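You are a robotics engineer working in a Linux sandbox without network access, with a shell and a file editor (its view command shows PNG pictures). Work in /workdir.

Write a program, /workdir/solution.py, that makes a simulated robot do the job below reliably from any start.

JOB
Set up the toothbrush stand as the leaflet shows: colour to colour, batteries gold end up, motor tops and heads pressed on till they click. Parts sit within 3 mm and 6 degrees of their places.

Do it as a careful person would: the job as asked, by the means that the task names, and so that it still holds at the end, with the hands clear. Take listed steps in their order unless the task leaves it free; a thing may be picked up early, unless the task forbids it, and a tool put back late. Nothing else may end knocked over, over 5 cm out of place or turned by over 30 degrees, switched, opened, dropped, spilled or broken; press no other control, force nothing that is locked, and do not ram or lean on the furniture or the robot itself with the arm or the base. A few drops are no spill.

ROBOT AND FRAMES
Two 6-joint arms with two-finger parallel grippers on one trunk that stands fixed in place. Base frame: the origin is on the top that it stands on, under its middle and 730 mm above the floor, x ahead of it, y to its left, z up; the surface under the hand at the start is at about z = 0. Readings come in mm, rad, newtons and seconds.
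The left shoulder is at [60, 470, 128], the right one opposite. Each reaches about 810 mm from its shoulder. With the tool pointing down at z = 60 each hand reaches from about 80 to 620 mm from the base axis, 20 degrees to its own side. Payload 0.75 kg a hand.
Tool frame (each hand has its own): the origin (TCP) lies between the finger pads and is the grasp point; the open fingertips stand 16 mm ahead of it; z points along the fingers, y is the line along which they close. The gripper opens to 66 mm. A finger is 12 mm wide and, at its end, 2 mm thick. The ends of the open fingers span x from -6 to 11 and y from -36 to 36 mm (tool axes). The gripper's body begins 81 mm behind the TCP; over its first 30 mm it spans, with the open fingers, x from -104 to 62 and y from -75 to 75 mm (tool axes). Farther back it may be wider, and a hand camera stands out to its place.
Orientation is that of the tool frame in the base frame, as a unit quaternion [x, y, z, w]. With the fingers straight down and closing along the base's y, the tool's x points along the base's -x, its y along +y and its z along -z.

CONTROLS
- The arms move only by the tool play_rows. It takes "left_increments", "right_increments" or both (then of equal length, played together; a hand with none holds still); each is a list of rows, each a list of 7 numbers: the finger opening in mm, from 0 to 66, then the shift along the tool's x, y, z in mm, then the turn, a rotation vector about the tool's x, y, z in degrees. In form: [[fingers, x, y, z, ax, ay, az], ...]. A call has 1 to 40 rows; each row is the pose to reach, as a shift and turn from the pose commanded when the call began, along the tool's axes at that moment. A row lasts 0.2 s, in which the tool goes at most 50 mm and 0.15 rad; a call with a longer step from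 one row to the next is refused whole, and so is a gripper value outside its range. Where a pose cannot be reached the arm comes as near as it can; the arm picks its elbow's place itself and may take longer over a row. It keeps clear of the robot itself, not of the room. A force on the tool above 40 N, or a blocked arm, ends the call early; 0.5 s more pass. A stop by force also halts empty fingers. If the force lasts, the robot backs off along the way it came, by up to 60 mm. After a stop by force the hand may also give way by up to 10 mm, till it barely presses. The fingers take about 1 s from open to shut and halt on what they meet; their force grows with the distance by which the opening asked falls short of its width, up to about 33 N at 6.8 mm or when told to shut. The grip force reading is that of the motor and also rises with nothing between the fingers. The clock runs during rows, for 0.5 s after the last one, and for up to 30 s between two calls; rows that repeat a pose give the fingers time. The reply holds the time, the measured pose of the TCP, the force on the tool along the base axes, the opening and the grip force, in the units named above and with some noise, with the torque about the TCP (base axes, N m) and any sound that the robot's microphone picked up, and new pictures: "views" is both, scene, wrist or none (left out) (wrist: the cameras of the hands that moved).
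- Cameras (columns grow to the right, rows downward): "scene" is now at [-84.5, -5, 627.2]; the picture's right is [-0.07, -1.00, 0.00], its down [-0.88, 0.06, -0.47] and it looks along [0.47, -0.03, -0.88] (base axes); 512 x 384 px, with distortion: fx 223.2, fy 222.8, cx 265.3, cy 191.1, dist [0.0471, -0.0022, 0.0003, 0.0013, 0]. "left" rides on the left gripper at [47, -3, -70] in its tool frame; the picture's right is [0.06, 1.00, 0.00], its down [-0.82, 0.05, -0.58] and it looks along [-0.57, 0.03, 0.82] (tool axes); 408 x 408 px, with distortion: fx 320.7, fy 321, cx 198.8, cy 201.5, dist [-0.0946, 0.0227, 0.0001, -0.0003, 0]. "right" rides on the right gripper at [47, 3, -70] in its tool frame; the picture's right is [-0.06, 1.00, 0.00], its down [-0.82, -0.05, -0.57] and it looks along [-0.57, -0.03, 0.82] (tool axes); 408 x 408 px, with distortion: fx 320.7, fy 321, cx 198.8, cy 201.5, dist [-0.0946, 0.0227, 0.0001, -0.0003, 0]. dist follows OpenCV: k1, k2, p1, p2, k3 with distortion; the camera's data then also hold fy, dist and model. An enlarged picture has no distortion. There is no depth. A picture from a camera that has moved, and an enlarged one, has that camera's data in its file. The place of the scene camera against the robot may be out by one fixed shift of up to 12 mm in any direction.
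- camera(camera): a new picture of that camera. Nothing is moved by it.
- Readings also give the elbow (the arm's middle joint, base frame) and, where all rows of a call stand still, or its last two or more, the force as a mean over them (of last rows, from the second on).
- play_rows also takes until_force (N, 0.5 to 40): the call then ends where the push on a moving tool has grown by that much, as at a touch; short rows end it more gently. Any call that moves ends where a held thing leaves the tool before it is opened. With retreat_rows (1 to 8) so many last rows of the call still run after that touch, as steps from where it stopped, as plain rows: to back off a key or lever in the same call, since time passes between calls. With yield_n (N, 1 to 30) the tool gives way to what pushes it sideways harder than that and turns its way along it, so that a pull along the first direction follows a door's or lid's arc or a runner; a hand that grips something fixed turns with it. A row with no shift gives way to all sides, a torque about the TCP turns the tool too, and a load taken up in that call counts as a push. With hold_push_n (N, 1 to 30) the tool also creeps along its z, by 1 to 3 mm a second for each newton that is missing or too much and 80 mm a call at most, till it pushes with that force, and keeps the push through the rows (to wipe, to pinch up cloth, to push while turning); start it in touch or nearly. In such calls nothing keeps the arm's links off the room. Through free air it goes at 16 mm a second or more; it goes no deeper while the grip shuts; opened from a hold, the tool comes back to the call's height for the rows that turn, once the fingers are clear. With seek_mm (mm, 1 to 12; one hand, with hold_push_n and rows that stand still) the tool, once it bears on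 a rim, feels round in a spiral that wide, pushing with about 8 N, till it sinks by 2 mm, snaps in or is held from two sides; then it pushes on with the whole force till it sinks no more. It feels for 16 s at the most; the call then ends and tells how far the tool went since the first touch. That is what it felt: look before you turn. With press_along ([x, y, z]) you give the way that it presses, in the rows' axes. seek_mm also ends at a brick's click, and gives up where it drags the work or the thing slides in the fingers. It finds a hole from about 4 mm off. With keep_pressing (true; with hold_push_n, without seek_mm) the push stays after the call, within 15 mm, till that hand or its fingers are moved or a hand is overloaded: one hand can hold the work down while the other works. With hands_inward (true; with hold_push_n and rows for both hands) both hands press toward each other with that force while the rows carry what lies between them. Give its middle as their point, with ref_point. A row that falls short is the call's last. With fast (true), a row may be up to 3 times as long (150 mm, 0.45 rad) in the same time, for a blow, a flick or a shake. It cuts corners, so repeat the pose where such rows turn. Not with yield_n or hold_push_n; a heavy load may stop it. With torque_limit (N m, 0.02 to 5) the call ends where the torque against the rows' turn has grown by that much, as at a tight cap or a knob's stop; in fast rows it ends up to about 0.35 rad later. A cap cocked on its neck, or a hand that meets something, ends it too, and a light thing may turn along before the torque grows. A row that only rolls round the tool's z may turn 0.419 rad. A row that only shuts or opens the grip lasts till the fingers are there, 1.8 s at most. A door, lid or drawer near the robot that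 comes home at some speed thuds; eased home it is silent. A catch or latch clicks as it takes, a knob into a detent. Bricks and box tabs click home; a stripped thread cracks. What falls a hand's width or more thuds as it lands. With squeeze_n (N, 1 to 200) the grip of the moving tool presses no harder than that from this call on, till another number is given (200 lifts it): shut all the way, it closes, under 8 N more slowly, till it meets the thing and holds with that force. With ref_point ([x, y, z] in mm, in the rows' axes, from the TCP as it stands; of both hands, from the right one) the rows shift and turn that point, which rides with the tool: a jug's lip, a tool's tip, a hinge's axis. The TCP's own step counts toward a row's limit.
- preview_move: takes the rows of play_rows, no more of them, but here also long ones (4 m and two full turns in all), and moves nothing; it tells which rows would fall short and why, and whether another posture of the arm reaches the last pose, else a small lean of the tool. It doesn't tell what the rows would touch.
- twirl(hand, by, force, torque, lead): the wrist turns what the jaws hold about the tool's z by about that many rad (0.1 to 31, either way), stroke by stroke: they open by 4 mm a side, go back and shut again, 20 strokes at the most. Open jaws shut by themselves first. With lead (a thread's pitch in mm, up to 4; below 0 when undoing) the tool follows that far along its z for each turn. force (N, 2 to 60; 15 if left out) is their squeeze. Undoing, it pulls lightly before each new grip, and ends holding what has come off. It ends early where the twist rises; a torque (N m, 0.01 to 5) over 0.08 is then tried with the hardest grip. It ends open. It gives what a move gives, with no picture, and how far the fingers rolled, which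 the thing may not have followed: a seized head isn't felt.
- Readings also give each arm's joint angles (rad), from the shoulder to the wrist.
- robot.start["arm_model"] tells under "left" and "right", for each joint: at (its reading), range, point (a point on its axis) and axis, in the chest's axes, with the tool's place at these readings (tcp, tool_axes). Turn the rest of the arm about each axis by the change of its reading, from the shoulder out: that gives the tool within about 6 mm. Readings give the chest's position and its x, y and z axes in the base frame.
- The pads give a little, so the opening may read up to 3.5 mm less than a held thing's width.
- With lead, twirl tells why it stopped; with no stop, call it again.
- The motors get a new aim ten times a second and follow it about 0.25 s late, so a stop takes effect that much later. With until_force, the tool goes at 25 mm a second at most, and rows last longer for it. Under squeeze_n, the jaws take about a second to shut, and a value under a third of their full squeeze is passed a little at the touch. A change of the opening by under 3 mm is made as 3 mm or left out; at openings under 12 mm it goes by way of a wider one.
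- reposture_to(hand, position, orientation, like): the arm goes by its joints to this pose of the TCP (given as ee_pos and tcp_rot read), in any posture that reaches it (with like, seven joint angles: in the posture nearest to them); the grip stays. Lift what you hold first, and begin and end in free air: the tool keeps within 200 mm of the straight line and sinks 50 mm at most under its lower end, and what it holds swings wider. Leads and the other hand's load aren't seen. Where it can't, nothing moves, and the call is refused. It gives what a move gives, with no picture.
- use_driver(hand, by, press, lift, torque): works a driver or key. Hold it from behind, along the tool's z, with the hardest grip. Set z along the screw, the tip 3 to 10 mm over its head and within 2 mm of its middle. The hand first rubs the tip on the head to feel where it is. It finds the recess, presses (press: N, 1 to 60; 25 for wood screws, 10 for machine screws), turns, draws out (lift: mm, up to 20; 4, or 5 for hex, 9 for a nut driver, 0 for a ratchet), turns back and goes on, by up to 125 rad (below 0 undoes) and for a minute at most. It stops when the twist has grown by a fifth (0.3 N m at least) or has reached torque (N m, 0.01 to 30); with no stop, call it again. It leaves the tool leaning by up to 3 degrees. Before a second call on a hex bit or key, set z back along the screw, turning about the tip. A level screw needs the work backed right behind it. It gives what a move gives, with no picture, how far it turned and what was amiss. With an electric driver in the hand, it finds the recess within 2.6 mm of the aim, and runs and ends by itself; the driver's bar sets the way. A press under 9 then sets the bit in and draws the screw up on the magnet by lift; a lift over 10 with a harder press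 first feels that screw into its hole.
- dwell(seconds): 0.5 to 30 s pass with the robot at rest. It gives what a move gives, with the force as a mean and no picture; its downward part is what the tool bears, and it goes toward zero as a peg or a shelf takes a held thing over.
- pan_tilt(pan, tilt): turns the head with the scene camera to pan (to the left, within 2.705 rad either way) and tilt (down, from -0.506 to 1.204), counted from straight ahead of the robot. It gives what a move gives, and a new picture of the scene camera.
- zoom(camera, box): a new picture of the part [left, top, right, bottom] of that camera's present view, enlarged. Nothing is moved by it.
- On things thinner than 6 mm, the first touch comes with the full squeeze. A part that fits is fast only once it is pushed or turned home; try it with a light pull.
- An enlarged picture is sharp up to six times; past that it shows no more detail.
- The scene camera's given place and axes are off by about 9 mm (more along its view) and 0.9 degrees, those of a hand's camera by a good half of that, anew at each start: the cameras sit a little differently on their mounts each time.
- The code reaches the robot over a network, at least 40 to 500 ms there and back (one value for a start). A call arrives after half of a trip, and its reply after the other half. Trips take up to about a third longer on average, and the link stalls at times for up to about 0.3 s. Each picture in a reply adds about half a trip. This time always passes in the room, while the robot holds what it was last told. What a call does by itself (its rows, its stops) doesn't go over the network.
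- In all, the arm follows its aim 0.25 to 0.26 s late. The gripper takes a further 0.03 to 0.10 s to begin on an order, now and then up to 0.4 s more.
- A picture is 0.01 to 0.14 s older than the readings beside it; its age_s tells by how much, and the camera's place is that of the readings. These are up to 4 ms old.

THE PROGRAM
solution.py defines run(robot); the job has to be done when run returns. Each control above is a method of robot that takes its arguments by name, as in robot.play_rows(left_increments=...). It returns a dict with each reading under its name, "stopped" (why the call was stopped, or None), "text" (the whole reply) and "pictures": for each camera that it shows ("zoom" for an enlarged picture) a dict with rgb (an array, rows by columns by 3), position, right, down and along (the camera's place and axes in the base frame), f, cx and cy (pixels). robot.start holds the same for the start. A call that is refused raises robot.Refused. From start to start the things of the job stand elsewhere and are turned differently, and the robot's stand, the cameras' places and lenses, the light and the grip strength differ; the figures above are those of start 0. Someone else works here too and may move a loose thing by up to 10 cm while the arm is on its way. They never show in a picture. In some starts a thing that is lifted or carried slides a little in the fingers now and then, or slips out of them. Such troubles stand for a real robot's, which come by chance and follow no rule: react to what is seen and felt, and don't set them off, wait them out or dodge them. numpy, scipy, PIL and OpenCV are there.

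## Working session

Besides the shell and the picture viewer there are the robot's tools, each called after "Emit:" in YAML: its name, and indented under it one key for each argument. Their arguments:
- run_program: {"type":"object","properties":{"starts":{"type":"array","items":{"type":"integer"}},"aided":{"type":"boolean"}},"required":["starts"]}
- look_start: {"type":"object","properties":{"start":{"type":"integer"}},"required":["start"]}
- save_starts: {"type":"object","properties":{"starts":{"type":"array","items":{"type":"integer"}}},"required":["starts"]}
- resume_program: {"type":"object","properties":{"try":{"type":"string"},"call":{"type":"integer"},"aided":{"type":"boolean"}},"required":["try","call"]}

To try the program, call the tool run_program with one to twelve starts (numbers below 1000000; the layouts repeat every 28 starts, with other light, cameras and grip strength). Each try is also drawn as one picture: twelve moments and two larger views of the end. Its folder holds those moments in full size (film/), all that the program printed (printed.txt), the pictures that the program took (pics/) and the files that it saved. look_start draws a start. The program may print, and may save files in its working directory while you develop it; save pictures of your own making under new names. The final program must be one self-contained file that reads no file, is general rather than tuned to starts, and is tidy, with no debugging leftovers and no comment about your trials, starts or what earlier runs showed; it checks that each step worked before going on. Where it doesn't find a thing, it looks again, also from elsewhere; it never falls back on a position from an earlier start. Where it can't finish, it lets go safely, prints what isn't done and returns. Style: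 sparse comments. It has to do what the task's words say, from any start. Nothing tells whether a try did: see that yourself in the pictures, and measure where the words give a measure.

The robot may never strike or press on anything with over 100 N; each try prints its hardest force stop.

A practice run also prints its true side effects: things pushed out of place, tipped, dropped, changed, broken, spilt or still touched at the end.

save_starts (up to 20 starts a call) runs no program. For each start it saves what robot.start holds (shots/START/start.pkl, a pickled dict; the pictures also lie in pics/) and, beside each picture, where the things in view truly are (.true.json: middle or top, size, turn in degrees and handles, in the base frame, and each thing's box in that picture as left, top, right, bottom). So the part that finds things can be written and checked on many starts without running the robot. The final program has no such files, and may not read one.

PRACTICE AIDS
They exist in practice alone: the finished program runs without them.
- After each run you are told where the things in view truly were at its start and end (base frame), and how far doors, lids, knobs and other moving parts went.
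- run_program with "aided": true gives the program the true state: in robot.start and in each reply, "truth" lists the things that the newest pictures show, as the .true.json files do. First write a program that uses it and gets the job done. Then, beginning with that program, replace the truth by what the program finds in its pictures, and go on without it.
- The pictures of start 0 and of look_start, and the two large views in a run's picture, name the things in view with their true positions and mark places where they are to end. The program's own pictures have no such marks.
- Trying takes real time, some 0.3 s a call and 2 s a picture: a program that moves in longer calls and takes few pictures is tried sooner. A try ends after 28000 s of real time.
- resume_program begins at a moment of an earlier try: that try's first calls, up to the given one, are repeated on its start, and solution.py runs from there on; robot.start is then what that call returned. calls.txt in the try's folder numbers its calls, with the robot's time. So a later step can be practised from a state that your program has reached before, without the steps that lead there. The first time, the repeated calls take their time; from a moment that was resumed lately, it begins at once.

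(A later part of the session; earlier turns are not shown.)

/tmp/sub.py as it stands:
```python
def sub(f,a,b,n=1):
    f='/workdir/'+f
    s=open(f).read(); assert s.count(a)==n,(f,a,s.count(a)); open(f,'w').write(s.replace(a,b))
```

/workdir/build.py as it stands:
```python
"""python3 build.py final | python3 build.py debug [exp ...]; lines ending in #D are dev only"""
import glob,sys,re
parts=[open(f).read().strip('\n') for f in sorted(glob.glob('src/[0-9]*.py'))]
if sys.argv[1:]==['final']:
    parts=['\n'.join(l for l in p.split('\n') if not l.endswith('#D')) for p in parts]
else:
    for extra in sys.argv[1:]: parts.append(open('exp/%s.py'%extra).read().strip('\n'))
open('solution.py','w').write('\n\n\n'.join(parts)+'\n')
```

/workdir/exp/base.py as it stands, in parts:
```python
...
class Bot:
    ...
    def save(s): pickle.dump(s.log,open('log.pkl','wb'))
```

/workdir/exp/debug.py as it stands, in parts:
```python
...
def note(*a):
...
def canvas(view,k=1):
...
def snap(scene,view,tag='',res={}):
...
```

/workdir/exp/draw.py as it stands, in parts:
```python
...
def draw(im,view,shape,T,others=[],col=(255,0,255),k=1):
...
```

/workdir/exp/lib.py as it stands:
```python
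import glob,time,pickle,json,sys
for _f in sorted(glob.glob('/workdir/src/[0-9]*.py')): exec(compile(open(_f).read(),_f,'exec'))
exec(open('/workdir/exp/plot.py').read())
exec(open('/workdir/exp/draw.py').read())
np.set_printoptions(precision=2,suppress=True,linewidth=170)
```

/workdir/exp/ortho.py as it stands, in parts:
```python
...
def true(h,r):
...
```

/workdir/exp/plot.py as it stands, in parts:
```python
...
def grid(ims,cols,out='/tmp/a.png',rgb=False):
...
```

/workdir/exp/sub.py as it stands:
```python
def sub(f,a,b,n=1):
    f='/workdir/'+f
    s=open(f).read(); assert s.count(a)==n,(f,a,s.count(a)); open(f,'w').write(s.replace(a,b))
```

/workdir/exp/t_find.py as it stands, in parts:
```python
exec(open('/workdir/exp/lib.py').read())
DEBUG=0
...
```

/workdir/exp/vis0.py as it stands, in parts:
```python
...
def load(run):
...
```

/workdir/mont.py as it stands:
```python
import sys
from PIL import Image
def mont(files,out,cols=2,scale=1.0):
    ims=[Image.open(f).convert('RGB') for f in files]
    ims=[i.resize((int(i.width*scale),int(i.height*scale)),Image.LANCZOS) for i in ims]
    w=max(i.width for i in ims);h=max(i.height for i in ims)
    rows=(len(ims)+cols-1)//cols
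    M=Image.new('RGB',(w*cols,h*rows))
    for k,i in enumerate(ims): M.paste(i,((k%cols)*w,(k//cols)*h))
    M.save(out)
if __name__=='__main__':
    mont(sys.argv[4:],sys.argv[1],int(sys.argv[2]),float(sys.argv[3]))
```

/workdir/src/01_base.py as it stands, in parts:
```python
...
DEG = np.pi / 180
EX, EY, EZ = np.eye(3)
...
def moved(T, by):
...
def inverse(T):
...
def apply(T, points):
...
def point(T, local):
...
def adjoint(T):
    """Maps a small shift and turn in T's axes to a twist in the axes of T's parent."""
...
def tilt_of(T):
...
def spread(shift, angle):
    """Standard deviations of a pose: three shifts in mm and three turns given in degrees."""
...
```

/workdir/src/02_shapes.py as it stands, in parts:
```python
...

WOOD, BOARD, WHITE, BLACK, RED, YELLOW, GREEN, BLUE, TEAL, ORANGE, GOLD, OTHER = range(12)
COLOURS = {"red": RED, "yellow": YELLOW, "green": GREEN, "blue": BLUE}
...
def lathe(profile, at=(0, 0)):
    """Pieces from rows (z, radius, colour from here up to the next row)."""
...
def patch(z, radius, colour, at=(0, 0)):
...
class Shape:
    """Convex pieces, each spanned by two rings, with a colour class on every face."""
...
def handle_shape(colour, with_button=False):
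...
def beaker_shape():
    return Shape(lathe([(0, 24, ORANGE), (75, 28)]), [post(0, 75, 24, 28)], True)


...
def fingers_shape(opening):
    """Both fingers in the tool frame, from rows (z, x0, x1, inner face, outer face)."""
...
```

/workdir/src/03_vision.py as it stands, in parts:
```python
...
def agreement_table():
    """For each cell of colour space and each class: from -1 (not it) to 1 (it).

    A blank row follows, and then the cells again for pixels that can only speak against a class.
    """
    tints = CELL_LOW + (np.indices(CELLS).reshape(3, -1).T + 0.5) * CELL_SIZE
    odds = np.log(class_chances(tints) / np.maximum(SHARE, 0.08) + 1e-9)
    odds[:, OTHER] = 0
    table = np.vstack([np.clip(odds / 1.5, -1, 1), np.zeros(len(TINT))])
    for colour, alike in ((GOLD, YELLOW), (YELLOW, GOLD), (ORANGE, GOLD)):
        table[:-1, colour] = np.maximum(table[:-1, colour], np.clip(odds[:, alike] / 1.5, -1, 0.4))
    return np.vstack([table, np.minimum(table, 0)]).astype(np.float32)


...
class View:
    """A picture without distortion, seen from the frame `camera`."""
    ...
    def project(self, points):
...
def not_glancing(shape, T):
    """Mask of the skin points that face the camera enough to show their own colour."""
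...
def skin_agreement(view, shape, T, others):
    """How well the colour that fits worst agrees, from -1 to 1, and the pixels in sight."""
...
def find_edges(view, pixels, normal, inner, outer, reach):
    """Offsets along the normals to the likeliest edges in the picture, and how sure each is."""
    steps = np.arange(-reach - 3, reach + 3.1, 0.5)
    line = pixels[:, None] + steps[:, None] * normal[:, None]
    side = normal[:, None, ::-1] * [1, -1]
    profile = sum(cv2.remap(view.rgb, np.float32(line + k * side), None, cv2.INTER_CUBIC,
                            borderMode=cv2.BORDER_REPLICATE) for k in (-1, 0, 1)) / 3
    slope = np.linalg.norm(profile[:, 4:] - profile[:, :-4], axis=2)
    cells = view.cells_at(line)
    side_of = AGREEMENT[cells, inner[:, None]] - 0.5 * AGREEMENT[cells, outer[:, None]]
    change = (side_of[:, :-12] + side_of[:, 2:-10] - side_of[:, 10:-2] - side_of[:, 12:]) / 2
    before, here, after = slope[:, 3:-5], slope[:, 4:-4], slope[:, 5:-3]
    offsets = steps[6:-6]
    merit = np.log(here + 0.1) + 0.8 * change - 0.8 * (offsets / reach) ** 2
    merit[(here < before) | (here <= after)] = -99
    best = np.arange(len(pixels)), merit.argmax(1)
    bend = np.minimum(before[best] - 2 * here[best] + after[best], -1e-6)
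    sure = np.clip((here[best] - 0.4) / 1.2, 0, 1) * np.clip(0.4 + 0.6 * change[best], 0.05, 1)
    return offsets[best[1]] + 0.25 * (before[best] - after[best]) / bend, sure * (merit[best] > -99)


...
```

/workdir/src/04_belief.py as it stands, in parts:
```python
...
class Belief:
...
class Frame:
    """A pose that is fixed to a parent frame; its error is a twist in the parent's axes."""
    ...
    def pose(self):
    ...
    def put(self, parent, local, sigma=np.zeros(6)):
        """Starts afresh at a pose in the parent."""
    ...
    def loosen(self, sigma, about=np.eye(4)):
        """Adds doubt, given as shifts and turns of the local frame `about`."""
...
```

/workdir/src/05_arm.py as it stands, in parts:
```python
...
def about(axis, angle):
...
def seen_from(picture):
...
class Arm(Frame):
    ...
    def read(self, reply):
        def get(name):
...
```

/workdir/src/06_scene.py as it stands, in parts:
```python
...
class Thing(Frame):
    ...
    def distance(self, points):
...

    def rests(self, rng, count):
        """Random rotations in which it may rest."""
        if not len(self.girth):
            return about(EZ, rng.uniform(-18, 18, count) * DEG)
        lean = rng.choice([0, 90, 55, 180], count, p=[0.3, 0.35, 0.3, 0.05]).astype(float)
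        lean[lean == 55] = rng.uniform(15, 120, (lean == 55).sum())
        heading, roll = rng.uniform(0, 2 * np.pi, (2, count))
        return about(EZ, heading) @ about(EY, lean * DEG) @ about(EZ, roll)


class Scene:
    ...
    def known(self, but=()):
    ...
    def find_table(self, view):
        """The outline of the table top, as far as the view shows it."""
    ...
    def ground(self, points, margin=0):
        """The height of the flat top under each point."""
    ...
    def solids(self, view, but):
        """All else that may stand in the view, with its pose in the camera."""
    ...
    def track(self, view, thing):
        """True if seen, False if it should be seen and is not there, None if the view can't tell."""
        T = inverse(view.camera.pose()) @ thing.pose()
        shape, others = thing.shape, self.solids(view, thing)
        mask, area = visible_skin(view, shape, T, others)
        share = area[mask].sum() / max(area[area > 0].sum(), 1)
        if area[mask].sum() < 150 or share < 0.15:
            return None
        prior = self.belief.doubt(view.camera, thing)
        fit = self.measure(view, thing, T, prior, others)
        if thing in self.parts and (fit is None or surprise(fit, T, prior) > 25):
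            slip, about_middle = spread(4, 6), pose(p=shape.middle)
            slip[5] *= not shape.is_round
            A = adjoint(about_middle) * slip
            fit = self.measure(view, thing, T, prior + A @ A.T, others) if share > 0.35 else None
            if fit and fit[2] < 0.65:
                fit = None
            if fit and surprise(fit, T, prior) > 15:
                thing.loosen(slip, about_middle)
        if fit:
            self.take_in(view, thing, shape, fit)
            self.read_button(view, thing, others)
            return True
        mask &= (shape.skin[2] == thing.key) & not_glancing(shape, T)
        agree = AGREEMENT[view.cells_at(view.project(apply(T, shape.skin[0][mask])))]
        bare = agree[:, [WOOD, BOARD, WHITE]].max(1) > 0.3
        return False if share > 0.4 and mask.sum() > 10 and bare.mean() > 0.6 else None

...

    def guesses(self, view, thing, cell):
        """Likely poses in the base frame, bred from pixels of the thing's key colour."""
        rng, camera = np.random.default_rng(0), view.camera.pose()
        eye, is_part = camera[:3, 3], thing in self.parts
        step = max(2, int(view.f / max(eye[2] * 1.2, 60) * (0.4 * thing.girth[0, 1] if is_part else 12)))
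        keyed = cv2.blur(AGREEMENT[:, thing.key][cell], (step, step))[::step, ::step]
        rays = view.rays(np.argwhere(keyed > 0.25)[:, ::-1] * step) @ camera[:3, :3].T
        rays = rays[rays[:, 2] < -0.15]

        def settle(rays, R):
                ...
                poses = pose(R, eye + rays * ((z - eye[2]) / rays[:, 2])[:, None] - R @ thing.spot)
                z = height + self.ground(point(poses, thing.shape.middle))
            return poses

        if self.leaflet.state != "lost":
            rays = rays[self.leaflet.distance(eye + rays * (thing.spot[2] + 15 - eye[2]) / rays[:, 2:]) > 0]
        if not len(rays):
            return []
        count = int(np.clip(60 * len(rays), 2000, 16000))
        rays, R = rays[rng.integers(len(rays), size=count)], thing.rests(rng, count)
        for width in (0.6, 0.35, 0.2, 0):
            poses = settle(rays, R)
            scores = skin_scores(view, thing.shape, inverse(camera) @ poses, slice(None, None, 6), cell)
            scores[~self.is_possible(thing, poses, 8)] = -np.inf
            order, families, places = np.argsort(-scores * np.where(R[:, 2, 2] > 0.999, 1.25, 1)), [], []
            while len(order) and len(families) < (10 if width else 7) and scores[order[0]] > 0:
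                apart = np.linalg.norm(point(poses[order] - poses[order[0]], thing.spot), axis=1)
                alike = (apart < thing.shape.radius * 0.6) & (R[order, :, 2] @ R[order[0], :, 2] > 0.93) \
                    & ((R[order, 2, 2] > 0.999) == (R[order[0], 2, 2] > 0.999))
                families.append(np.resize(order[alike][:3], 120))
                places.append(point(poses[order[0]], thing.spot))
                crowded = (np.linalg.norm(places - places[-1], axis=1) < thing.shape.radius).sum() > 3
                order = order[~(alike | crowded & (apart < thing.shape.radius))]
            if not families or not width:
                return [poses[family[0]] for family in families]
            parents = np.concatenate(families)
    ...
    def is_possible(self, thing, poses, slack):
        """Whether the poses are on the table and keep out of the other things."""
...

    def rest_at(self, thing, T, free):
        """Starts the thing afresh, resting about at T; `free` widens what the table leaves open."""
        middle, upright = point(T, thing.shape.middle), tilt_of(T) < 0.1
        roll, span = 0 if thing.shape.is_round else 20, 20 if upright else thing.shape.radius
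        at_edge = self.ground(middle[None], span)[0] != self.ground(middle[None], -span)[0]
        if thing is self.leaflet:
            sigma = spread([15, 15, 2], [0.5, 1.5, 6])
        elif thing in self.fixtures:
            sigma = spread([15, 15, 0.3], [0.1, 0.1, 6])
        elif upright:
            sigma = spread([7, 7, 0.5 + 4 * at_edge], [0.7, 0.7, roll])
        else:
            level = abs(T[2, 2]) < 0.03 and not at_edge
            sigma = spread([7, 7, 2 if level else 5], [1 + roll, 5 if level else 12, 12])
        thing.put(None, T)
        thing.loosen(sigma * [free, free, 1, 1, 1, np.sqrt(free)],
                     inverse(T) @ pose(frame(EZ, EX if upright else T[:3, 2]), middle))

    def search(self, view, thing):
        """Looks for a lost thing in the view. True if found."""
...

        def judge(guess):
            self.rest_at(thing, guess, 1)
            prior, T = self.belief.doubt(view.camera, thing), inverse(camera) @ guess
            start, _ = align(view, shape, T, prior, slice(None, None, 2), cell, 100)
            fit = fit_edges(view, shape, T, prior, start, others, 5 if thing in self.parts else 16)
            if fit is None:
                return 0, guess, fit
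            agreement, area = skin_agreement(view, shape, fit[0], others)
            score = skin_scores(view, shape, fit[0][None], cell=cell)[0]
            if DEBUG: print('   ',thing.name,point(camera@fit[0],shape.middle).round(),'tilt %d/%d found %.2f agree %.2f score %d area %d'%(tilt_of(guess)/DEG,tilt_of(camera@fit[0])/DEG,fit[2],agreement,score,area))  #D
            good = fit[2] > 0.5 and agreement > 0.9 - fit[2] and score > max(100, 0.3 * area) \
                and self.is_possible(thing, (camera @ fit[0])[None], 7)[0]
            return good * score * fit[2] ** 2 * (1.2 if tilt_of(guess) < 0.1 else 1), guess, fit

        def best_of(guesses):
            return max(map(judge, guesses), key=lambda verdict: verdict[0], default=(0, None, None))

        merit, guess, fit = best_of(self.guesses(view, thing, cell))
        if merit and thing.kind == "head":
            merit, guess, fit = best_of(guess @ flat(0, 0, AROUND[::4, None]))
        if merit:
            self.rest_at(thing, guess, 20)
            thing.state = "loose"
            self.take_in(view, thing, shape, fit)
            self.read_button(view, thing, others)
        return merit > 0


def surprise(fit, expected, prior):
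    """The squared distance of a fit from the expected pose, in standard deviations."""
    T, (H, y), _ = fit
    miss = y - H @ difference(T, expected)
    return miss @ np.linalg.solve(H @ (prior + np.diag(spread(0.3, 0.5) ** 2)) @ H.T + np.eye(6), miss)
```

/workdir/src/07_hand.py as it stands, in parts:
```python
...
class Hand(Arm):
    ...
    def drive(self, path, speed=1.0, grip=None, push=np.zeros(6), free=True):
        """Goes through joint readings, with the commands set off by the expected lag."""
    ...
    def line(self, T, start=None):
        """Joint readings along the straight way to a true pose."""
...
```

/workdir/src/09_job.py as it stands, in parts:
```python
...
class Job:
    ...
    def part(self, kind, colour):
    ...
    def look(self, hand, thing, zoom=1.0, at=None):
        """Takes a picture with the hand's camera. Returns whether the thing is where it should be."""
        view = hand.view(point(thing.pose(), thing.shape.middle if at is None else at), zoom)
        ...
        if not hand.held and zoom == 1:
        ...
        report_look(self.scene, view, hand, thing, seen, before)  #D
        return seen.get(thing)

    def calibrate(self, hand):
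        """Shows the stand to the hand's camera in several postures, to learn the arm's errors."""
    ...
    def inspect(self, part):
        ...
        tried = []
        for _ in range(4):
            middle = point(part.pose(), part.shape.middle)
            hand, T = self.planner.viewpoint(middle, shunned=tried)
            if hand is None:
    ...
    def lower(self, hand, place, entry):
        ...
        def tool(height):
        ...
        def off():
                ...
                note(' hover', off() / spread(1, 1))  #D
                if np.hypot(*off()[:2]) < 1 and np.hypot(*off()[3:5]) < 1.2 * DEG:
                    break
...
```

```bash
cd /workdir && cat runs/012_start0/dbg.txt | head -120
```

```text
17 survey 1 missing []
19   v2 True d [ 2.1 23.6 -4.3  2.4  1.5  1.3] cam 10.1 n10
21   v3 True d [0.2 0.1 1.6 0.2 0.1 0.3] cam 4.0 n4
23   v4 True d [ 1.2 -2.   0.9 -0.2 -0.   0. ] cam 2.2 n8
23 calibrated 3 [-1.3 -0.8  0.7  0.5 -2.1 -0.2] [-0.1  0.8  3. ]
26   v5 True d [-7.3  8.5 -4.1  1.3  2.1 -0.8] cam 5.6 n10 GONE battery
28   v6 True d [ 0.4  1.3  1.4  0.3  0.3 -0. ] cam 1.5 n3
30   v7 True d [-1.7  0.4 -0.6 -0.1  0.   0.1] cam 1.2 n3
30 calibrated 3 [ 1.  -0.2  0.3 -2.   0.3 -0.5] [ 3.  -5.1 -4.6]
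30 ===== tube 34s
30 plan tube cost 0.3 right tilt 0 at 91 room 20.0
32   v8 True d [ 3.2 -1.2 -0.8  0.2 -0.2 -0. ] cam 2.5 n4
32 plan tube cost 0.3 right tilt 0 at 91 room 20.0
34   v9 True d [ 0.6  0.3  0.2  0.1 -0.2  0.1] cam 0.2 n2
36   v10 True d [-0.1 -0.2 -0.7  0.1 -0.1 -0. ] cam 0.6 n2
36 at grasp [ 0.2 -0.4 -0.7  0.2 -0.2 -0.1]
37 closed 9.5 want 10.1 19.7
39   v11 True d [ 0.5 -0.  -0.   0.3 -0.8  0.9] cam 0.5 n3
39 goes to 0 [299.8 -77.1  15.1] left 0.0
41   v12 True d [-0.1 -0.4 -1.   0.4 -0.1 -0.6] cam 3.1 n5 GONE battery
46   v13 True d [-0.  -0.4 -1.   0.3 -0.1 -0.3] cam 0.9 n2
46  hover [-1.5  1.2 20.6  0.2 -0.2 -0.5]
51   v14 True d [-0.  -0.1 -0.3  0.1 -0.  -0.1] cam 0.2 n2
51  hover [-1.5  0.6 22.3 -0.1  0.2 -0.1]
53   v15 True d [-0.  -0.1 -0.2  0.  -0.  -0.1] cam 0.5 n2
53  hover [-1.   0.3 22.5 -0.   0.1 -0.1]
57   v16 True d [-0.  -0.1 -0.2  0.  -0.  -0.1] cam 0.2 n2
57  hover [-1.   1.6 22.5  0.  -0.   0.1]
58  entered [ 0.1  0.3 13.2 -0.1  0.1  0. ] [2.5 1.2 2.8]
59  down [ 0.6 -0.6  0.5 -0.3  0.1  0. ] [0.7 0.4 3.6]
62   v17 True d [ 0.3  2.2 -2.6 -0.9 -1.6 -0.8] cam 0.3 n9 GONE battery
62 SET tube [ -3.3  -1.1  -2.2   2.5  -1.8 179.1]
62 ===== beaker 58s
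65   v18 None d [ 4.3 -0.7 -2.4 -0.2 -0.3 -0.3] cam 4.0 n2
67   v19 None d [ 1.1 -1.3 -1.4  0.  -0.4  0.5] cam 0.5 n4
69   v20 True d [ 19.8  -3.2 -11.6  21.9  29.7  -4.2] cam 7.2 n1 GONE blue handle
69 plan beaker cost 0.8 left tilt 0 at 57 room 9.475712005113389
71   v21 None d [ 0.  0.  0. -0. -0.  0.] cam 0.0 n0
71 plan beaker cost 0.7 left tilt 0 at 57 room 9.46749965007137
73   v22 None d [0. 0. 0. 0. 0. 0.] cam 0.0 n0
75   v23 None d [0. 0. 0. 0. 0. 0.] cam 0.0 n0
75 at grasp [ 0.5  0.2  0.7  0.1  0.2 -0.1]
76 closed 60.1 want 54.1 11.3
76 File "solution.py", line 1910, in f | job=Job(Recorder(robot)); job.survey(); [job.calibrate(h) for h in job.hands]; job.work(STEPS[:3]); job.park(); checkpoint(job,job.scene.stand); summary(job) | File "solution.py", line 1832, in work | self.bring(part) | File "solution.py", line 1803, in bring | hand, onward = self.take(part, goal) | File "solution.py", line 1729, in take | raise Trouble("missed the " + part.name) | <run_path>.Trouble: missed the beaker | 
76 time 72
```

```bash
cd /workdir && cat > v.py <<'E'
import sys,glob
from mont import mont
d=glob.glob('runs/%03d_*'%int(sys.argv[1].split(':')[0])+(sys.argv[1].split(':')[1] if ':' in sys.argv[1] else ''))[0]
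fs=['%s/v%03d.jpg'%(d,int(a)) for a in sys.argv[2:]]
mont(fs,'/tmp/a.png',min(len(fs),4 if len(fs)!=6 else 3),1)
E
python3 v.py 12 11 16 17 18 19 20 21 23
```

```text
(no output)
```

View /tmp/a.png

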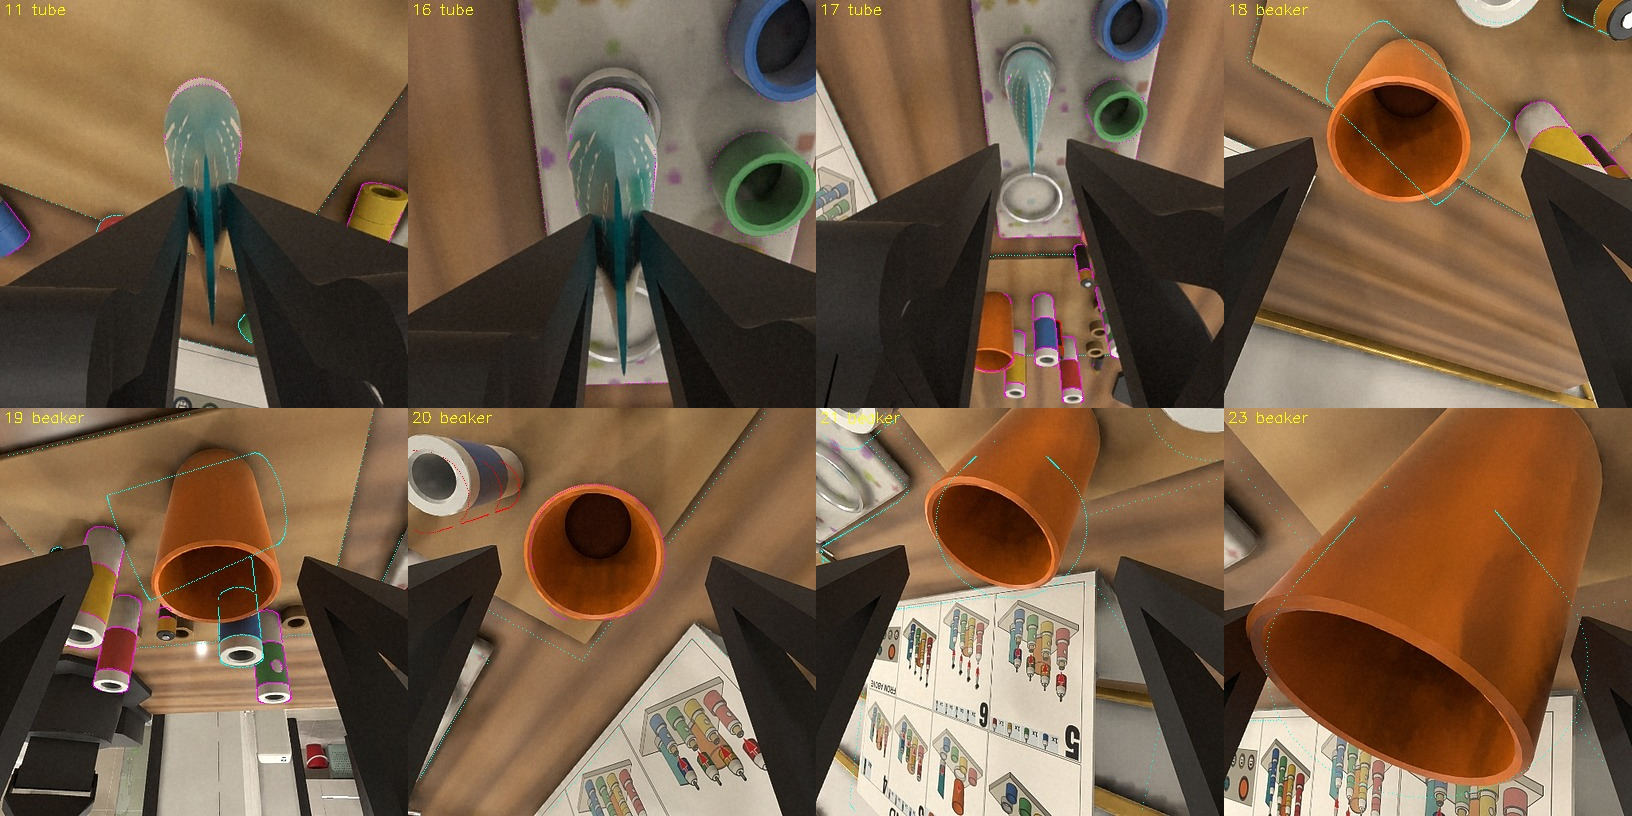

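```bash
cd /workdir && ls runs/012_start0/pics | head -8; cat runs/012_start0/pics/$(ls runs/012_start0/pics | grep zoom.json | head -1); python3 - <<'E'
from PIL import Image
im=Image.open('runs/012_start0/v001.jpg'); im.crop((600,300,1000,600)).resize((800,600)).save('/tmp/a.png')
E
```

```text
000_left.json
000_left.png
000_right.json
000_right.png
000_scene.json
000_scene.png
006_scene.json
006_scene.png
{"position": [-77.8, 12.5, 634.0], "right": [0.1501, -0.9887, 0.0], "down": [-0.8312, -0.1262, -0.5414], "along": [0.5353, 0.0812, -0.8408], "f": 1111.3, "cx": 975.3, "cy": 531.3, "age_s": 0.026}
```

View /tmp/a.png

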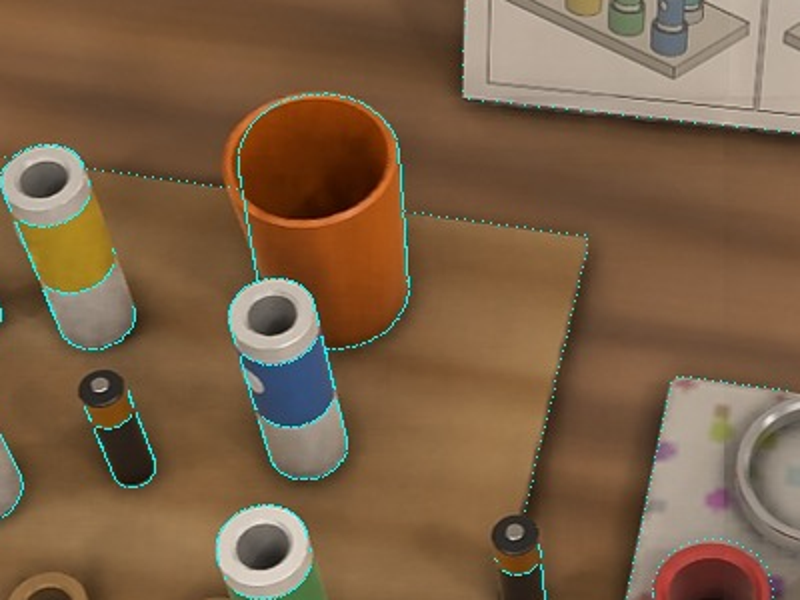

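```bash
cd /workdir && cat > exp/replay.py <<'E'
exec(open('/workdir/exp/lib.py').read())
from PIL import Image
DEBUG=0
def picture(f):
    p=json.load(open(f[:-4]+'.json')); p['rgb']=np.array(Image.open(f).convert('RGB')); return p
START=pickle.load(open('/workdir/shots/0/start.pkl','rb'))
def new_scene(camera):
    B=Belief(); return Scene(B,Frame(B,None,camera,spread(8,.8)),[])
def survey_of(run):
    fs=sorted(glob.glob(run+'/pics/*.png')); k=[i for i,f in enumerate(fs) if f.endswith('scene.png')][1]
    wide=picture(fs[k]); zs=[]
    for f in fs[k+1:]:
        if 'zoom' not in f: break
        p=picture(f)
        if np.abs(np.subtract(p['position'],wide['position'])).max()>1 or len(zs)==12: break
        zs.append(p)
    M=np.zeros((1080,1952,3),np.float32); c=np.array([976,540.])
    for p in zs:
        s=1100/p['f']
        L=cv2.warpAffine(np.float32(p['rgb'])+1,np.array([[s,0,c[0]-s*p['cx']],[0,s,c[1]-s*p['cy']]]),(1952,1080),flags=cv2.INTER_LINEAR,borderValue=(np.nan,)*3)
        new=~np.isnan(L[...,0]); sh=new&(M[...,0]>0); M[new]=L[new]*(M[sh].mean(0)/L[sh].mean(0) if sh.sum()>200 else 1)
    sc=new_scene(seen_from(wide)); return sc,View(sc.head,np.uint8(M.clip(0,255)),1100,c)
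def look_of(f):
    d=pickle.load(open(f,'rb')); sc=new_scene(d['camera']); sc.head.put(None,d['camera']); sc.top=np.array([[0,0,-1.]])
    for t,(state,faced,T,P) in zip(sc.fixtures+sc.parts,d['things']):
        t.state=state; t.put(None,d['camera']@T); A=adjoint(t.local); sc.belief.P[t.slot,t.slot]=A@P@A.T
        if t.kind=='handle' and faced: t.shape=handle_shape(t.key,True)
    old=sc.solids; sc.solids=lambda v,but: old(v,but)+[(fingers_shape(round(o,1)),T) for o,T in d['fingers']]
    return sc,View(sc.head,cv2.imdecode(d['rgb'],1),d['f'],d['centre']),(sc.fixtures+sc.parts)[d['target']]
def overlay(sc,v,k=1,only=None):
    im=canvas(v,k)
    for th in only or sc.known(): draw(im,v,th.shape,inverse(v.camera.pose())@th.pose(),sc.solids(v,th),k=k)
    return im
E
cat > /tmp/t.py <<'E'
exec(open('/workdir/exp/replay.py').read())
sc,v=survey_of('runs/012_start0'); sc.find_table(v)
for th in sc.fixtures: sc.search(v,th)
DEBUG=1; sc.search(v,sc.parts[0])
E
python3 /tmp/t.py
```

```text
    beaker [353. 202.  45.] tilt 0/1 found 0.90 agree 0.76 score 6667 area 9295
    beaker [352. 203.  49.] tilt 104/106 found 0.61 agree 0.76 score 6726 area 9104
    beaker [324. 186.  80.] tilt 179/166 found 0.31 agree 0.45 score 4485 area 11275
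    beaker [356. 205.  44.] tilt 89/104 found 0.63 agree 0.74 score 6625 area 9064
    beaker [373. 212.  21.] tilt 89/100 found 0.60 agree 0.77 score 6568 area 8608
    beaker [359. 205.  40.] tilt 89/105 found 0.68 agree 0.73 score 6499 area 8912
    beaker [356. 204.  36.] tilt 89/76 found 0.60 agree 0.61 score 5696 area 9777
```

```bash
cd /workdir && python3 - <<'E'
exec(open('exp/sub.py').read())
sub('src/02_shapes.py','ORANGE, GOLD, OTHER = range(12)','ORANGE, GOLD, OTHER, HOLE = range(13)')
sub('src/02_shapes.py','Shape(lathe([(0, 24, ORANGE), (75, 28)]), [post','Shape(lathe([(0, 24, ORANGE), (75, 28)]) + [patch(75, 25.6, HOLE)], [post')
sub('src/03_vision.py','''    return np.vstack([table, np.minimum(table, 0)]).astype(np.float32)''','''    table = np.c_[table, np.maximum(table[:, ORANGE], table[:, BLACK])]
    return np.vstack([table, np.minimum(table, 0)]).astype(np.float32)''')
sub('src/03_vision.py','''    before, here, after = slope''','''    darker = (outer == HOLE) * 1 - (inner == HOLE)
    fall = (profile[:, 2:-10] - profile[:, 10:-2]).mean(2) * darker[:, None]
    change = np.where(darker[:, None] != 0, fall.clip(-1, 1), change)
    before, here, after = slope''')
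sub('src/06_scene.py','''    def rests(self, rng, count):
        """Random rotations in which it may rest."""
        if not len(self.girth):
            return about(EZ, rng.uniform(-18, 18, count) * DEG)
        lean = rng.choice([0, 90, 55, 180], count, p=[0.3, 0.35, 0.3, 0.05]).astype(float)
''','''    def rests(self, rng, count, upright):
        """Random rotations in which it may rest."""
        if not len(self.girth):
            return about(EZ, rng.uniform(-18, 18, count) * DEG)
        lean = rng.choice([90.0, 55.0, 180.0], count, p=[0.5, 0.43, 0.07]) * (not upright)
''')
sub('src/06_scene.py','def guesses(self, view, thing, cell):','def guesses(self, view, thing, cell, upright):')
sub('src/06_scene.py','''        count = int(np.clip(60 * len(rays), 2000, 16000))
        rays, R = rays[rng.integers(len(rays), size=count)], thing.rests(rng, count)
''','''        few = is_part and upright
        count = int(np.clip(50 * len(rays), 2000, 12000)) // (1 + 2 * few)
        rays, R = rays[rng.integers(len(rays), size=count)], thing.rests(rng, count, upright)
''')
sub('src/06_scene.py','''            order, families, places = np.argsort(-scores * np.where(R[:, 2, 2] > 0.999, 1.25, 1)), [], []
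            while len(order) and len(families) < (10 if width else 7) and scores[order[0]] > 0:''','''            order, families, places = np.argsort(-scores), [], []
            while len(order) and len(families) < (9 if width else 6) - 3 * few and scores[order[0]] > 0:''')
sub('src/06_scene.py','''(R[order, :, 2] @ R[order[0], :, 2] > 0.93) \\
                    & ((R[order, 2, 2] > 0.999) == (R[order[0], 2, 2] > 0.999))''','''(R[order, :, 2] @ R[order[0], :, 2] > 0.93)''')
sub('src/06_scene.py','''        merit, guess, fit = best_of(self.guesses(view, thing, cell))
''','''        guesses = self.guesses(view, thing, cell, True)
        if thing in self.parts:
            guesses += self.guesses(view, thing, cell, False)
        merit, guess, fit = best_of(guesses)
''')
sub('src/06_scene.py','''            if fit and surprise(fit, T, prior) > 15:
                thing.loosen(slip, about_middle)
''','''            if fit and surprise(fit, T, prior) > 15:
                thing.loosen(slip * max(1, np.sqrt(surprise(fit, T, prior + A @ A.T))), about_middle)
''')
sub('src/06_scene.py','mask &= (shape.skin[2] == thing.key) & not_glancing(shape, T)','mask &= (shape.skin[2] == (BLACK if thing.key == GOLD else thing.key)) & not_glancing(shape, T)')
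E
cat > exp/t_find.py <<'E'
exec(open('/workdir/exp/replay.py').read())
ims=[]
for run in sys.argv[1:]:
    run=glob.glob('runs/'+run.replace(':','_start'))[0]; s=int(run.split('start')[1])
    sc,v=survey_of(run); t=time.time(); sc.find_table(v)
    miss=[th.name for th in sc.fixtures+sc.parts if not sc.search(v,th)]
    tr=json.load(open(glob.glob('shots/%s/pics/*scene*.true.json'%s)[0]))['things']
    E=[]
    for x in tr:
        c=np.array(x.get('centre',x.get('top')));th=min(sc.known(),key=lambda h:np.linalg.norm(point(h.pose(),h.shape.middle)-c))
        E.append((th,point(th.pose(),th.shape.middle)-c,tilt_of(th.pose())/DEG-x.get('tilt',0),c))
    A=np.array([np.r_[1,e[3][:2]] for e in E]); e=np.array([e[1][:2] for e in E]); w=np.ones(len(E))
    for _ in range(8): fit=np.linalg.lstsq(A*w[:,None],e*w[:,None],rcond=None)[0]; r=e-A@fit; w=1/np.sqrt(1+(r**2).sum(1))
    print(s,'%.0fs'%(time.time()-t),'missing',miss,' | '.join('%s %.0f,%.0f,%.0f t%.0f'%(th.name,*rr,d[2],dt) for (th,d,dt,c),rr in zip(E,r) if max(np.hypot(*rr),abs(d[2]),abs(dt)/2)>3))
    ims.append(overlay(sc,v)[250:900,200:1850])
grid(ims,1,rgb=True)
E
python3 exp/t_find.py 012:0 009:1 009:3 009:5 009:8 009:9
```

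```text
0 11s missing [] 
1 11s missing [] beaker -13,-6,15 t-2 | tube 8,-4,-8 t1 | yellow top -12,3,12 t7 | green top 3,-1,-5 t-3
3 11s missing ['board'] red handle 0,0,-8 t0 | battery -0,-0,-8 t0 | yellow handle 0,0,-8 t1 | battery -6,-5,0 t1 | green handle -2,-2,-2 t-0 | battery -0,-0,-8 t0 | blue handle 0,0,-8 t0 | battery -0,-0,-8 t0 | beaker 2,0,-9 t0 | red top 7,-7,-15 t-7 | green top 4,-2,-6 t-3
5 12s missing [] battery -14,-6,-6 t59 | tube 7,-7,-12 t1 | yellow top -13,6,10 t5 | green top 3,-3,-6 t-0
8 11s missing [] yellow handle 4,5,-6 t0 | green handle 3,4,-4 t0 | red top -4,2,5 t-6 | yellow top 4,-1,-9 t-2
9 10s missing [] battery -17,-26,26 t6 | blue handle 7,9,-9 t0 | red top -3,2,5 t-2 | yellow head 13,-4,-22 t3 | green top 3,-1,-6 t-1
```

```bash
cd /workdir && cat > /tmp/t.py <<'E'
exec(open('/workdir/exp/replay.py').read())
ims=[]
for run,names in (('009_start1',['beaker','yellow top','tube']),('009_start5',['battery','tube']),('009_start9',['battery','yellow head']),('009_start3',['board','red top'])):
    sc,v=survey_of('runs/'+run); sc.find_table(v)
    tr=json.load(open(glob.glob('shots/%s/pics/*scene*.true.json'%run[9:])[0]))['things']
    for th in sc.fixtures+sc.parts:
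        DEBUG=th.name in names and th.name not in('battery',); 
        if DEBUG and th.name not in('board','beaker','yellow head'): DEBUG=0
        sc.search(v,th)
    im=overlay(sc,v,2)
    for n in names:
        c=[t for t in sc.known() if t.name==n]
        def err(t): return min(np.linalg.norm(point(t.pose(),t.shape.middle)-x.get('centre',x.get('top'))) for x in tr)
        if n=='board': continue
        t=max(c,key=err); x=min(tr,key=lambda x:np.linalg.norm(point(t.pose(),t.shape.middle)-x.get('centre',x.get('top'))))
        print(run,n,point(t.pose(),t.shape.middle),tilt_of(t.pose())/DEG,x.get('centre'),x.get('tilt'))
        u=(v.project(point(inverse(v.camera.pose())@t.pose(),t.shape.middle))*2).astype(int); ims.append(im[u[1]-150:u[1]+150,u[0]-170:u[0]+170])
grid(ims,4,rgb=True)
E
python3 /tmp/t.py
```

```text
    beaker [481. 235.  38.] tilt 0/4 found 0.34 agree 0.60 score 5660 area 8144
    beaker [478. 234.  39.] tilt 0/5 found 0.32 agree 0.71 score 5862 area 8177
    beaker [477. 233.  44.] tilt 95/136 found 0.67 agree 0.81 score 5994 area 7711
    beaker [472. 232.  49.] tilt 42/43 found 0.92 agree 0.86 score 6302 area 7811
    beaker [489. 238.  31.] tilt 89/56 found 0.78 agree 0.77 score 5834 area 7878
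    beaker [483. 236.  41.] tilt 179/166 found 0.41 agree 0.77 score 5551 area 7708
    beaker [461. 227.  60.] tilt 27/44 found 0.93 agree 0.81 score 6177 area 8133
    beaker [474. 235.  45.] tilt 40/45 found 0.56 agree 0.80 score 5851 area 7772
009_start1 beaker [464.06 229.54  56.91] 44.362903730450014 [478.0, 245.0, 42.0] 46
009_start1 yellow top [354.58 -68.33  29.91] 86.30418969808251 [371.0, -61.0, 18.0] 79
009_start1 tube [ 439.79 -224.31   54.51] 0.8828481252933774 [437.0, -209.0, 63.0] 0
009_start5 battery [321.97 226.7   26.61] 58.55020134084043 [329.0, 231.0, 33.0] 0
009_start5 tube [ 325.79 -371.12   50.76] 1.477797521294155 [311.0, -363.0, 63.0] 0
    yellow head [259. -89.  41.] tilt 0/1 found 0.83 agree 0.80 score 1056 area 1258
    yellow head [274. 507.  41.] tilt 0/1 found 0.50 agree 0.01 score 49 area 1482
    yellow head [259. -91.  29.] tilt 112/105 found 0.52 agree -0.30 score 584 area 1617
    yellow head [271. -95.  20.] tilt 53/2 found 0.99 agree 1.00 score 983 area 710
    yellow head [270. -93.  16.] tilt 89/102 found 0.46 agree -0.31 score 510 area 1440
    yellow head [259. -92.  40.] tilt 22/1 found 0.81 agree 0.83 score 1068 area 1231
    yellow head [275. 594.  17.] tilt 65/67 found 0.71 agree 0.28 score 408 area 1114
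    yellow head [282. 605.   9.] tilt 89/67 found 0.58 agree 0.22 score 388 area 980
    yellow head [271. -95.  20.] tilt 53/2 found 0.99 agree 1.00 score 983 area 710
    yellow head [272. -95.  19.] tilt 53/2 found 1.00 agree 1.00 score 952 area 707
    yellow head [271. -95.  26.] tilt 53/11 found 0.50 agree 0.38 score 678 area 1093
    yellow head [271. -96.  30.] tilt 53/24 found 0.51 agree 0.08 score 217 area 1655
    yellow head [276. -95.  17.] tilt 53/2 found 0.66 agree 0.64 score 816 area 868
    yellow head [272. -93.  20.] tilt 53/3 found 0.82 agree 0.88 score 901 area 810
    yellow head [270. -92.  22.] tilt 53/2 found 0.87 agree 0.86 score 1008 area 848
009_start9 battery [264.41 576.36  33.  ] 95.93719243841417 [292.0, 586.0, 7.0] 90
009_start9 yellow head [270.94 -94.89  19.01] 2.55864331189128 [254.0, -103.0, 41.0] 0
    board [337. 241.   6.] tilt 0/0 found 0.79 agree 0.27 score 22942 area 79250
    board [ 331. -271.    5.] tilt 0/0 found 0.80 agree 0.67 score 68074 area 101861
    board [ 331. -271.    5.] tilt 0/0 found 0.79 agree 0.67 score 68008 area 102013
    board [ 280. -270.    6.] tilt 0/0 found 0.34 agree 0.40 score 44177 area 112906
    board [ 331. -271.    5.] tilt 0/0 found 0.79 agree 0.67 score 68067 area 101878
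    board [ 331. -271.    5.] tilt 0/0 found 0.79 agree 0.68 score 68388 area 101658
009_start3 red top [ 386.31 -392.46    5.75] 83.05876468926914 [383.0, -380.0, 21.0] 90
```

View /tmp/a.png

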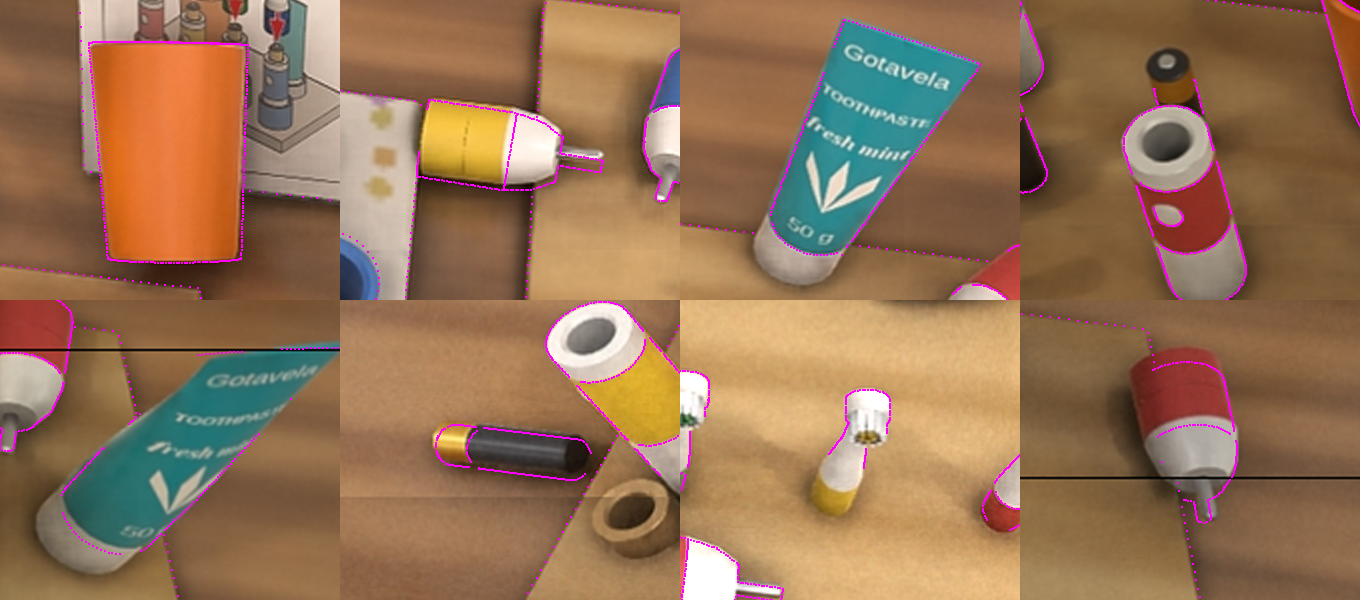

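```bash
cd /workdir && python3 - <<'E'
exec(open('exp/sub.py').read())
sub('src/06_scene.py','''    def rest_at(self, thing, T, free):''','''    def gap_below(self, thing, T):
        """How far the thing floats over all that could bear it; below 0, how far it is sunk."""
        points = apply(T, np.vstack([thing.shape.corners[::4], thing.shape.skin[0][::6]]))
        floats = min([(points[:, 2] - self.ground(points, 2)).min()]
                     + [other.distance(points).min() + 3 for other in self.known([thing] + self.boards)])
        return max(floats, 0) + min((points[:, 2] - self.ground(points, -3)).min(), 0)

    def rest_at(self, thing, T, free):''')
sub('src/06_scene.py','''        def judge(guess):
''','''        def judge(guess, again=True):
''')
sub('src/06_scene.py','''            agreement, area = skin_agreement(view, shape, fit[0], others)
''','''            fitted = camera @ fit[0]
            gap = self.gap_below(thing, fitted) if thing in self.parts else 0
            if again and abs(gap) > 2.5 and fit[2] > 0.5:
                ray = point(fitted, shape.middle) - camera[:3, 3]
                return judge(moved(fitted, ray * gap / max(-ray[2], 1)), False)
            agreement, area = skin_agreement(view, shape, fit[0], others)
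''')
sub('src/06_scene.py','''            good = fit[2] > 0.5 and agreement > 0.9 - fit[2] and score > max(100, 0.3 * area) \\
                and self.is_possible(thing, (camera @ fit[0])[None], 7)[0]
''','''            good = fit[2] > 0.5 and agreement > 0.9 - fit[2] and abs(gap) < 6 \\
                and score > max(100, area * (0.12 if thing in self.boards else 0.3)) \\
                and self.is_possible(thing, fitted[None], 7)[0]
''')
sub('src/09_job.py','''        return seen.get(thing)

''','''        if not seen.get(thing) and thing.state in ("loose", "lost") and thing in self.scene.parts:
            found = self.scene.search_again(view, thing)
            note('  searched', found, snap(self.scene, view, 'again'))  #D
            return found or seen.get(thing)
        return seen.get(thing)

''')
sub('src/06_scene.py','''def surprise(''','''    def search_again(self, view, thing):
        """Looks for the thing anywhere in the view; if it is not found, all stays as it was."""
        before = dict(vars(thing)), self.belief.P.copy()
        thing.state = "lost"
        if self.search(view, thing):
            return True
        vars(thing).update(before[0])
        self.belief.P = before[1]
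        return False


def surprise(''')
sub('src/06_scene.py','''        return merit > 0


    def search_again''','''        return merit > 0

    def search_again''')
sub('src/09_job.py','''            for _ in range(4):
                hand.settle(tool(entry + 5), 1.0, part.local[:3, 3], 0.3)
''','''            for _ in range(4):
                hand.drive(hand.line(tool(entry + 6)), 0.3)
''')
sub('src/09_job.py','''if np.hypot(*off()[:2]) < 1 and np.hypot(*off()[3:5]) < 1.2 * DEG:''','''if np.hypot(*off()[:2]) < 2 and np.hypot(*off()[3:5]) < 1.2 * DEG:''')
E
python3 exp/t_find.py 012:0 009:1 009:3 009:5 009:8 009:9; python3 build.py debug e7
```

```text
0 11s missing ['yellow top'] red top 3,-2,-3 t1 | green top 72,-25,2 t-3
1 11s missing [] beaker -5,-3,6 t-2 | tube 4,-2,-3 t2 | yellow top -5,2,4 t1
3 12s missing ['yellow top', 'green top'] red top 0,-0,0 t-7 | green head 105,-20,28 t-90 | board -22,-2,-10 t-90
5 10s missing [] battery -11,-5,-9 t67 | red top -3,3,4 t-5
8 11s missing [] yellow handle 19,24,-29 t92 | green handle 20,19,-23 t95 | red top -4,2,5 t-6 | yellow top -27,19,9 t-14
9 11s missing [] battery -3,-5,4 t2 | blue handle 3,4,-4 t1 | red top -3,2,5 t-2
```

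Emit:
run_program:
  starts: [0]

```text
start 0: the program ran to its end; ended at 498 s after 243 calls; force stops 0; side effects: none; picture: runs/013_start0/film.png
truly, at the start (base frame, mm): red brush handle middle [258.0, 306.0, 47.0], turned 178.0 degrees; black brush battery middle [202.0, 382.0, 7.0], turned -1.0 degrees; yellow brush handle middle [331.0, 290.0, 47.0], turned -147.0 degrees; black brush battery middle [275.0, 260.0, 33.0], turned -32.0 degrees; green brush handle middle [213.0, 186.0, 47.0], turned 67.0 degrees; black brush battery middle [325.0, 330.0, 33.0], turned 66.0 degrees; blue brush handle middle [292.0, 205.0, 47.0], turned -122.0 degrees; black brush battery middle [249.0, 123.0, 25.0], turned 148.0 degrees; orange rinse beaker middle [355.0, 210.0, 46.0], turned -90.0 degrees; teal toothpaste tube middle [291.0, -271.0, 63.0], turned 25.0 degrees; red motor top middle [404.0, -286.0, 13.0], turned -48.0 degrees; red brush head middle [199.0, -362.0, 41.0], turned -93.0 degrees; yellow motor top middle [330.0, -143.0, 13.0], turned 106.0 degrees; yellow brush head middle [201.0, -308.0, 41.0], turned -93.0 degrees; green motor top middle [402.0, -168.0, 13.0], turned 104.0 degrees; green brush head middle [204.0, -254.0, 41.0], turned -93.0 degrees
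truly, at the end (base frame, mm): red brush handle middle [241.0, 61.0, 55.0], turned 169.0 degrees; black brush battery middle [202.0, 382.0, 7.0], turned -1.0 degrees; yellow brush handle middle [241.0, 7.0, 55.0], turned -90.0 degrees; black brush battery middle [242.0, 7.0, 83.0], turned -37.0 degrees; green brush handle middle [241.0, -47.0, 55.0], turned -95.0 degrees; black brush battery middle [241.0, -47.0, 83.0], turned 61.0 degrees; blue brush handle middle [241.0, -100.0, 55.0], turned -93.0 degrees; black brush battery middle [241.0, 61.0, 83.0], turned 156.0 degrees; orange rinse beaker middle [302.0, 34.0, 54.0], turned -89.0 degrees; teal toothpaste tube middle [304.0, -74.0, 71.0], turned 91.0 degrees; red motor top middle [404.0, -286.0, 13.0], turned -48.0 degrees; red brush head middle [199.0, -362.0, 41.0], turned -93.0 degrees; yellow motor top middle [330.0, -143.0, 13.0], turned 106.0 degrees; yellow brush head middle [201.0, -308.0, 41.0], turned -93.0 degrees; green motor top middle [402.0, -168.0, 13.0], turned 104.0 degrees; green brush head middle [204.0, -254.0, 41.0], turned -93.0 degrees
EXC
```

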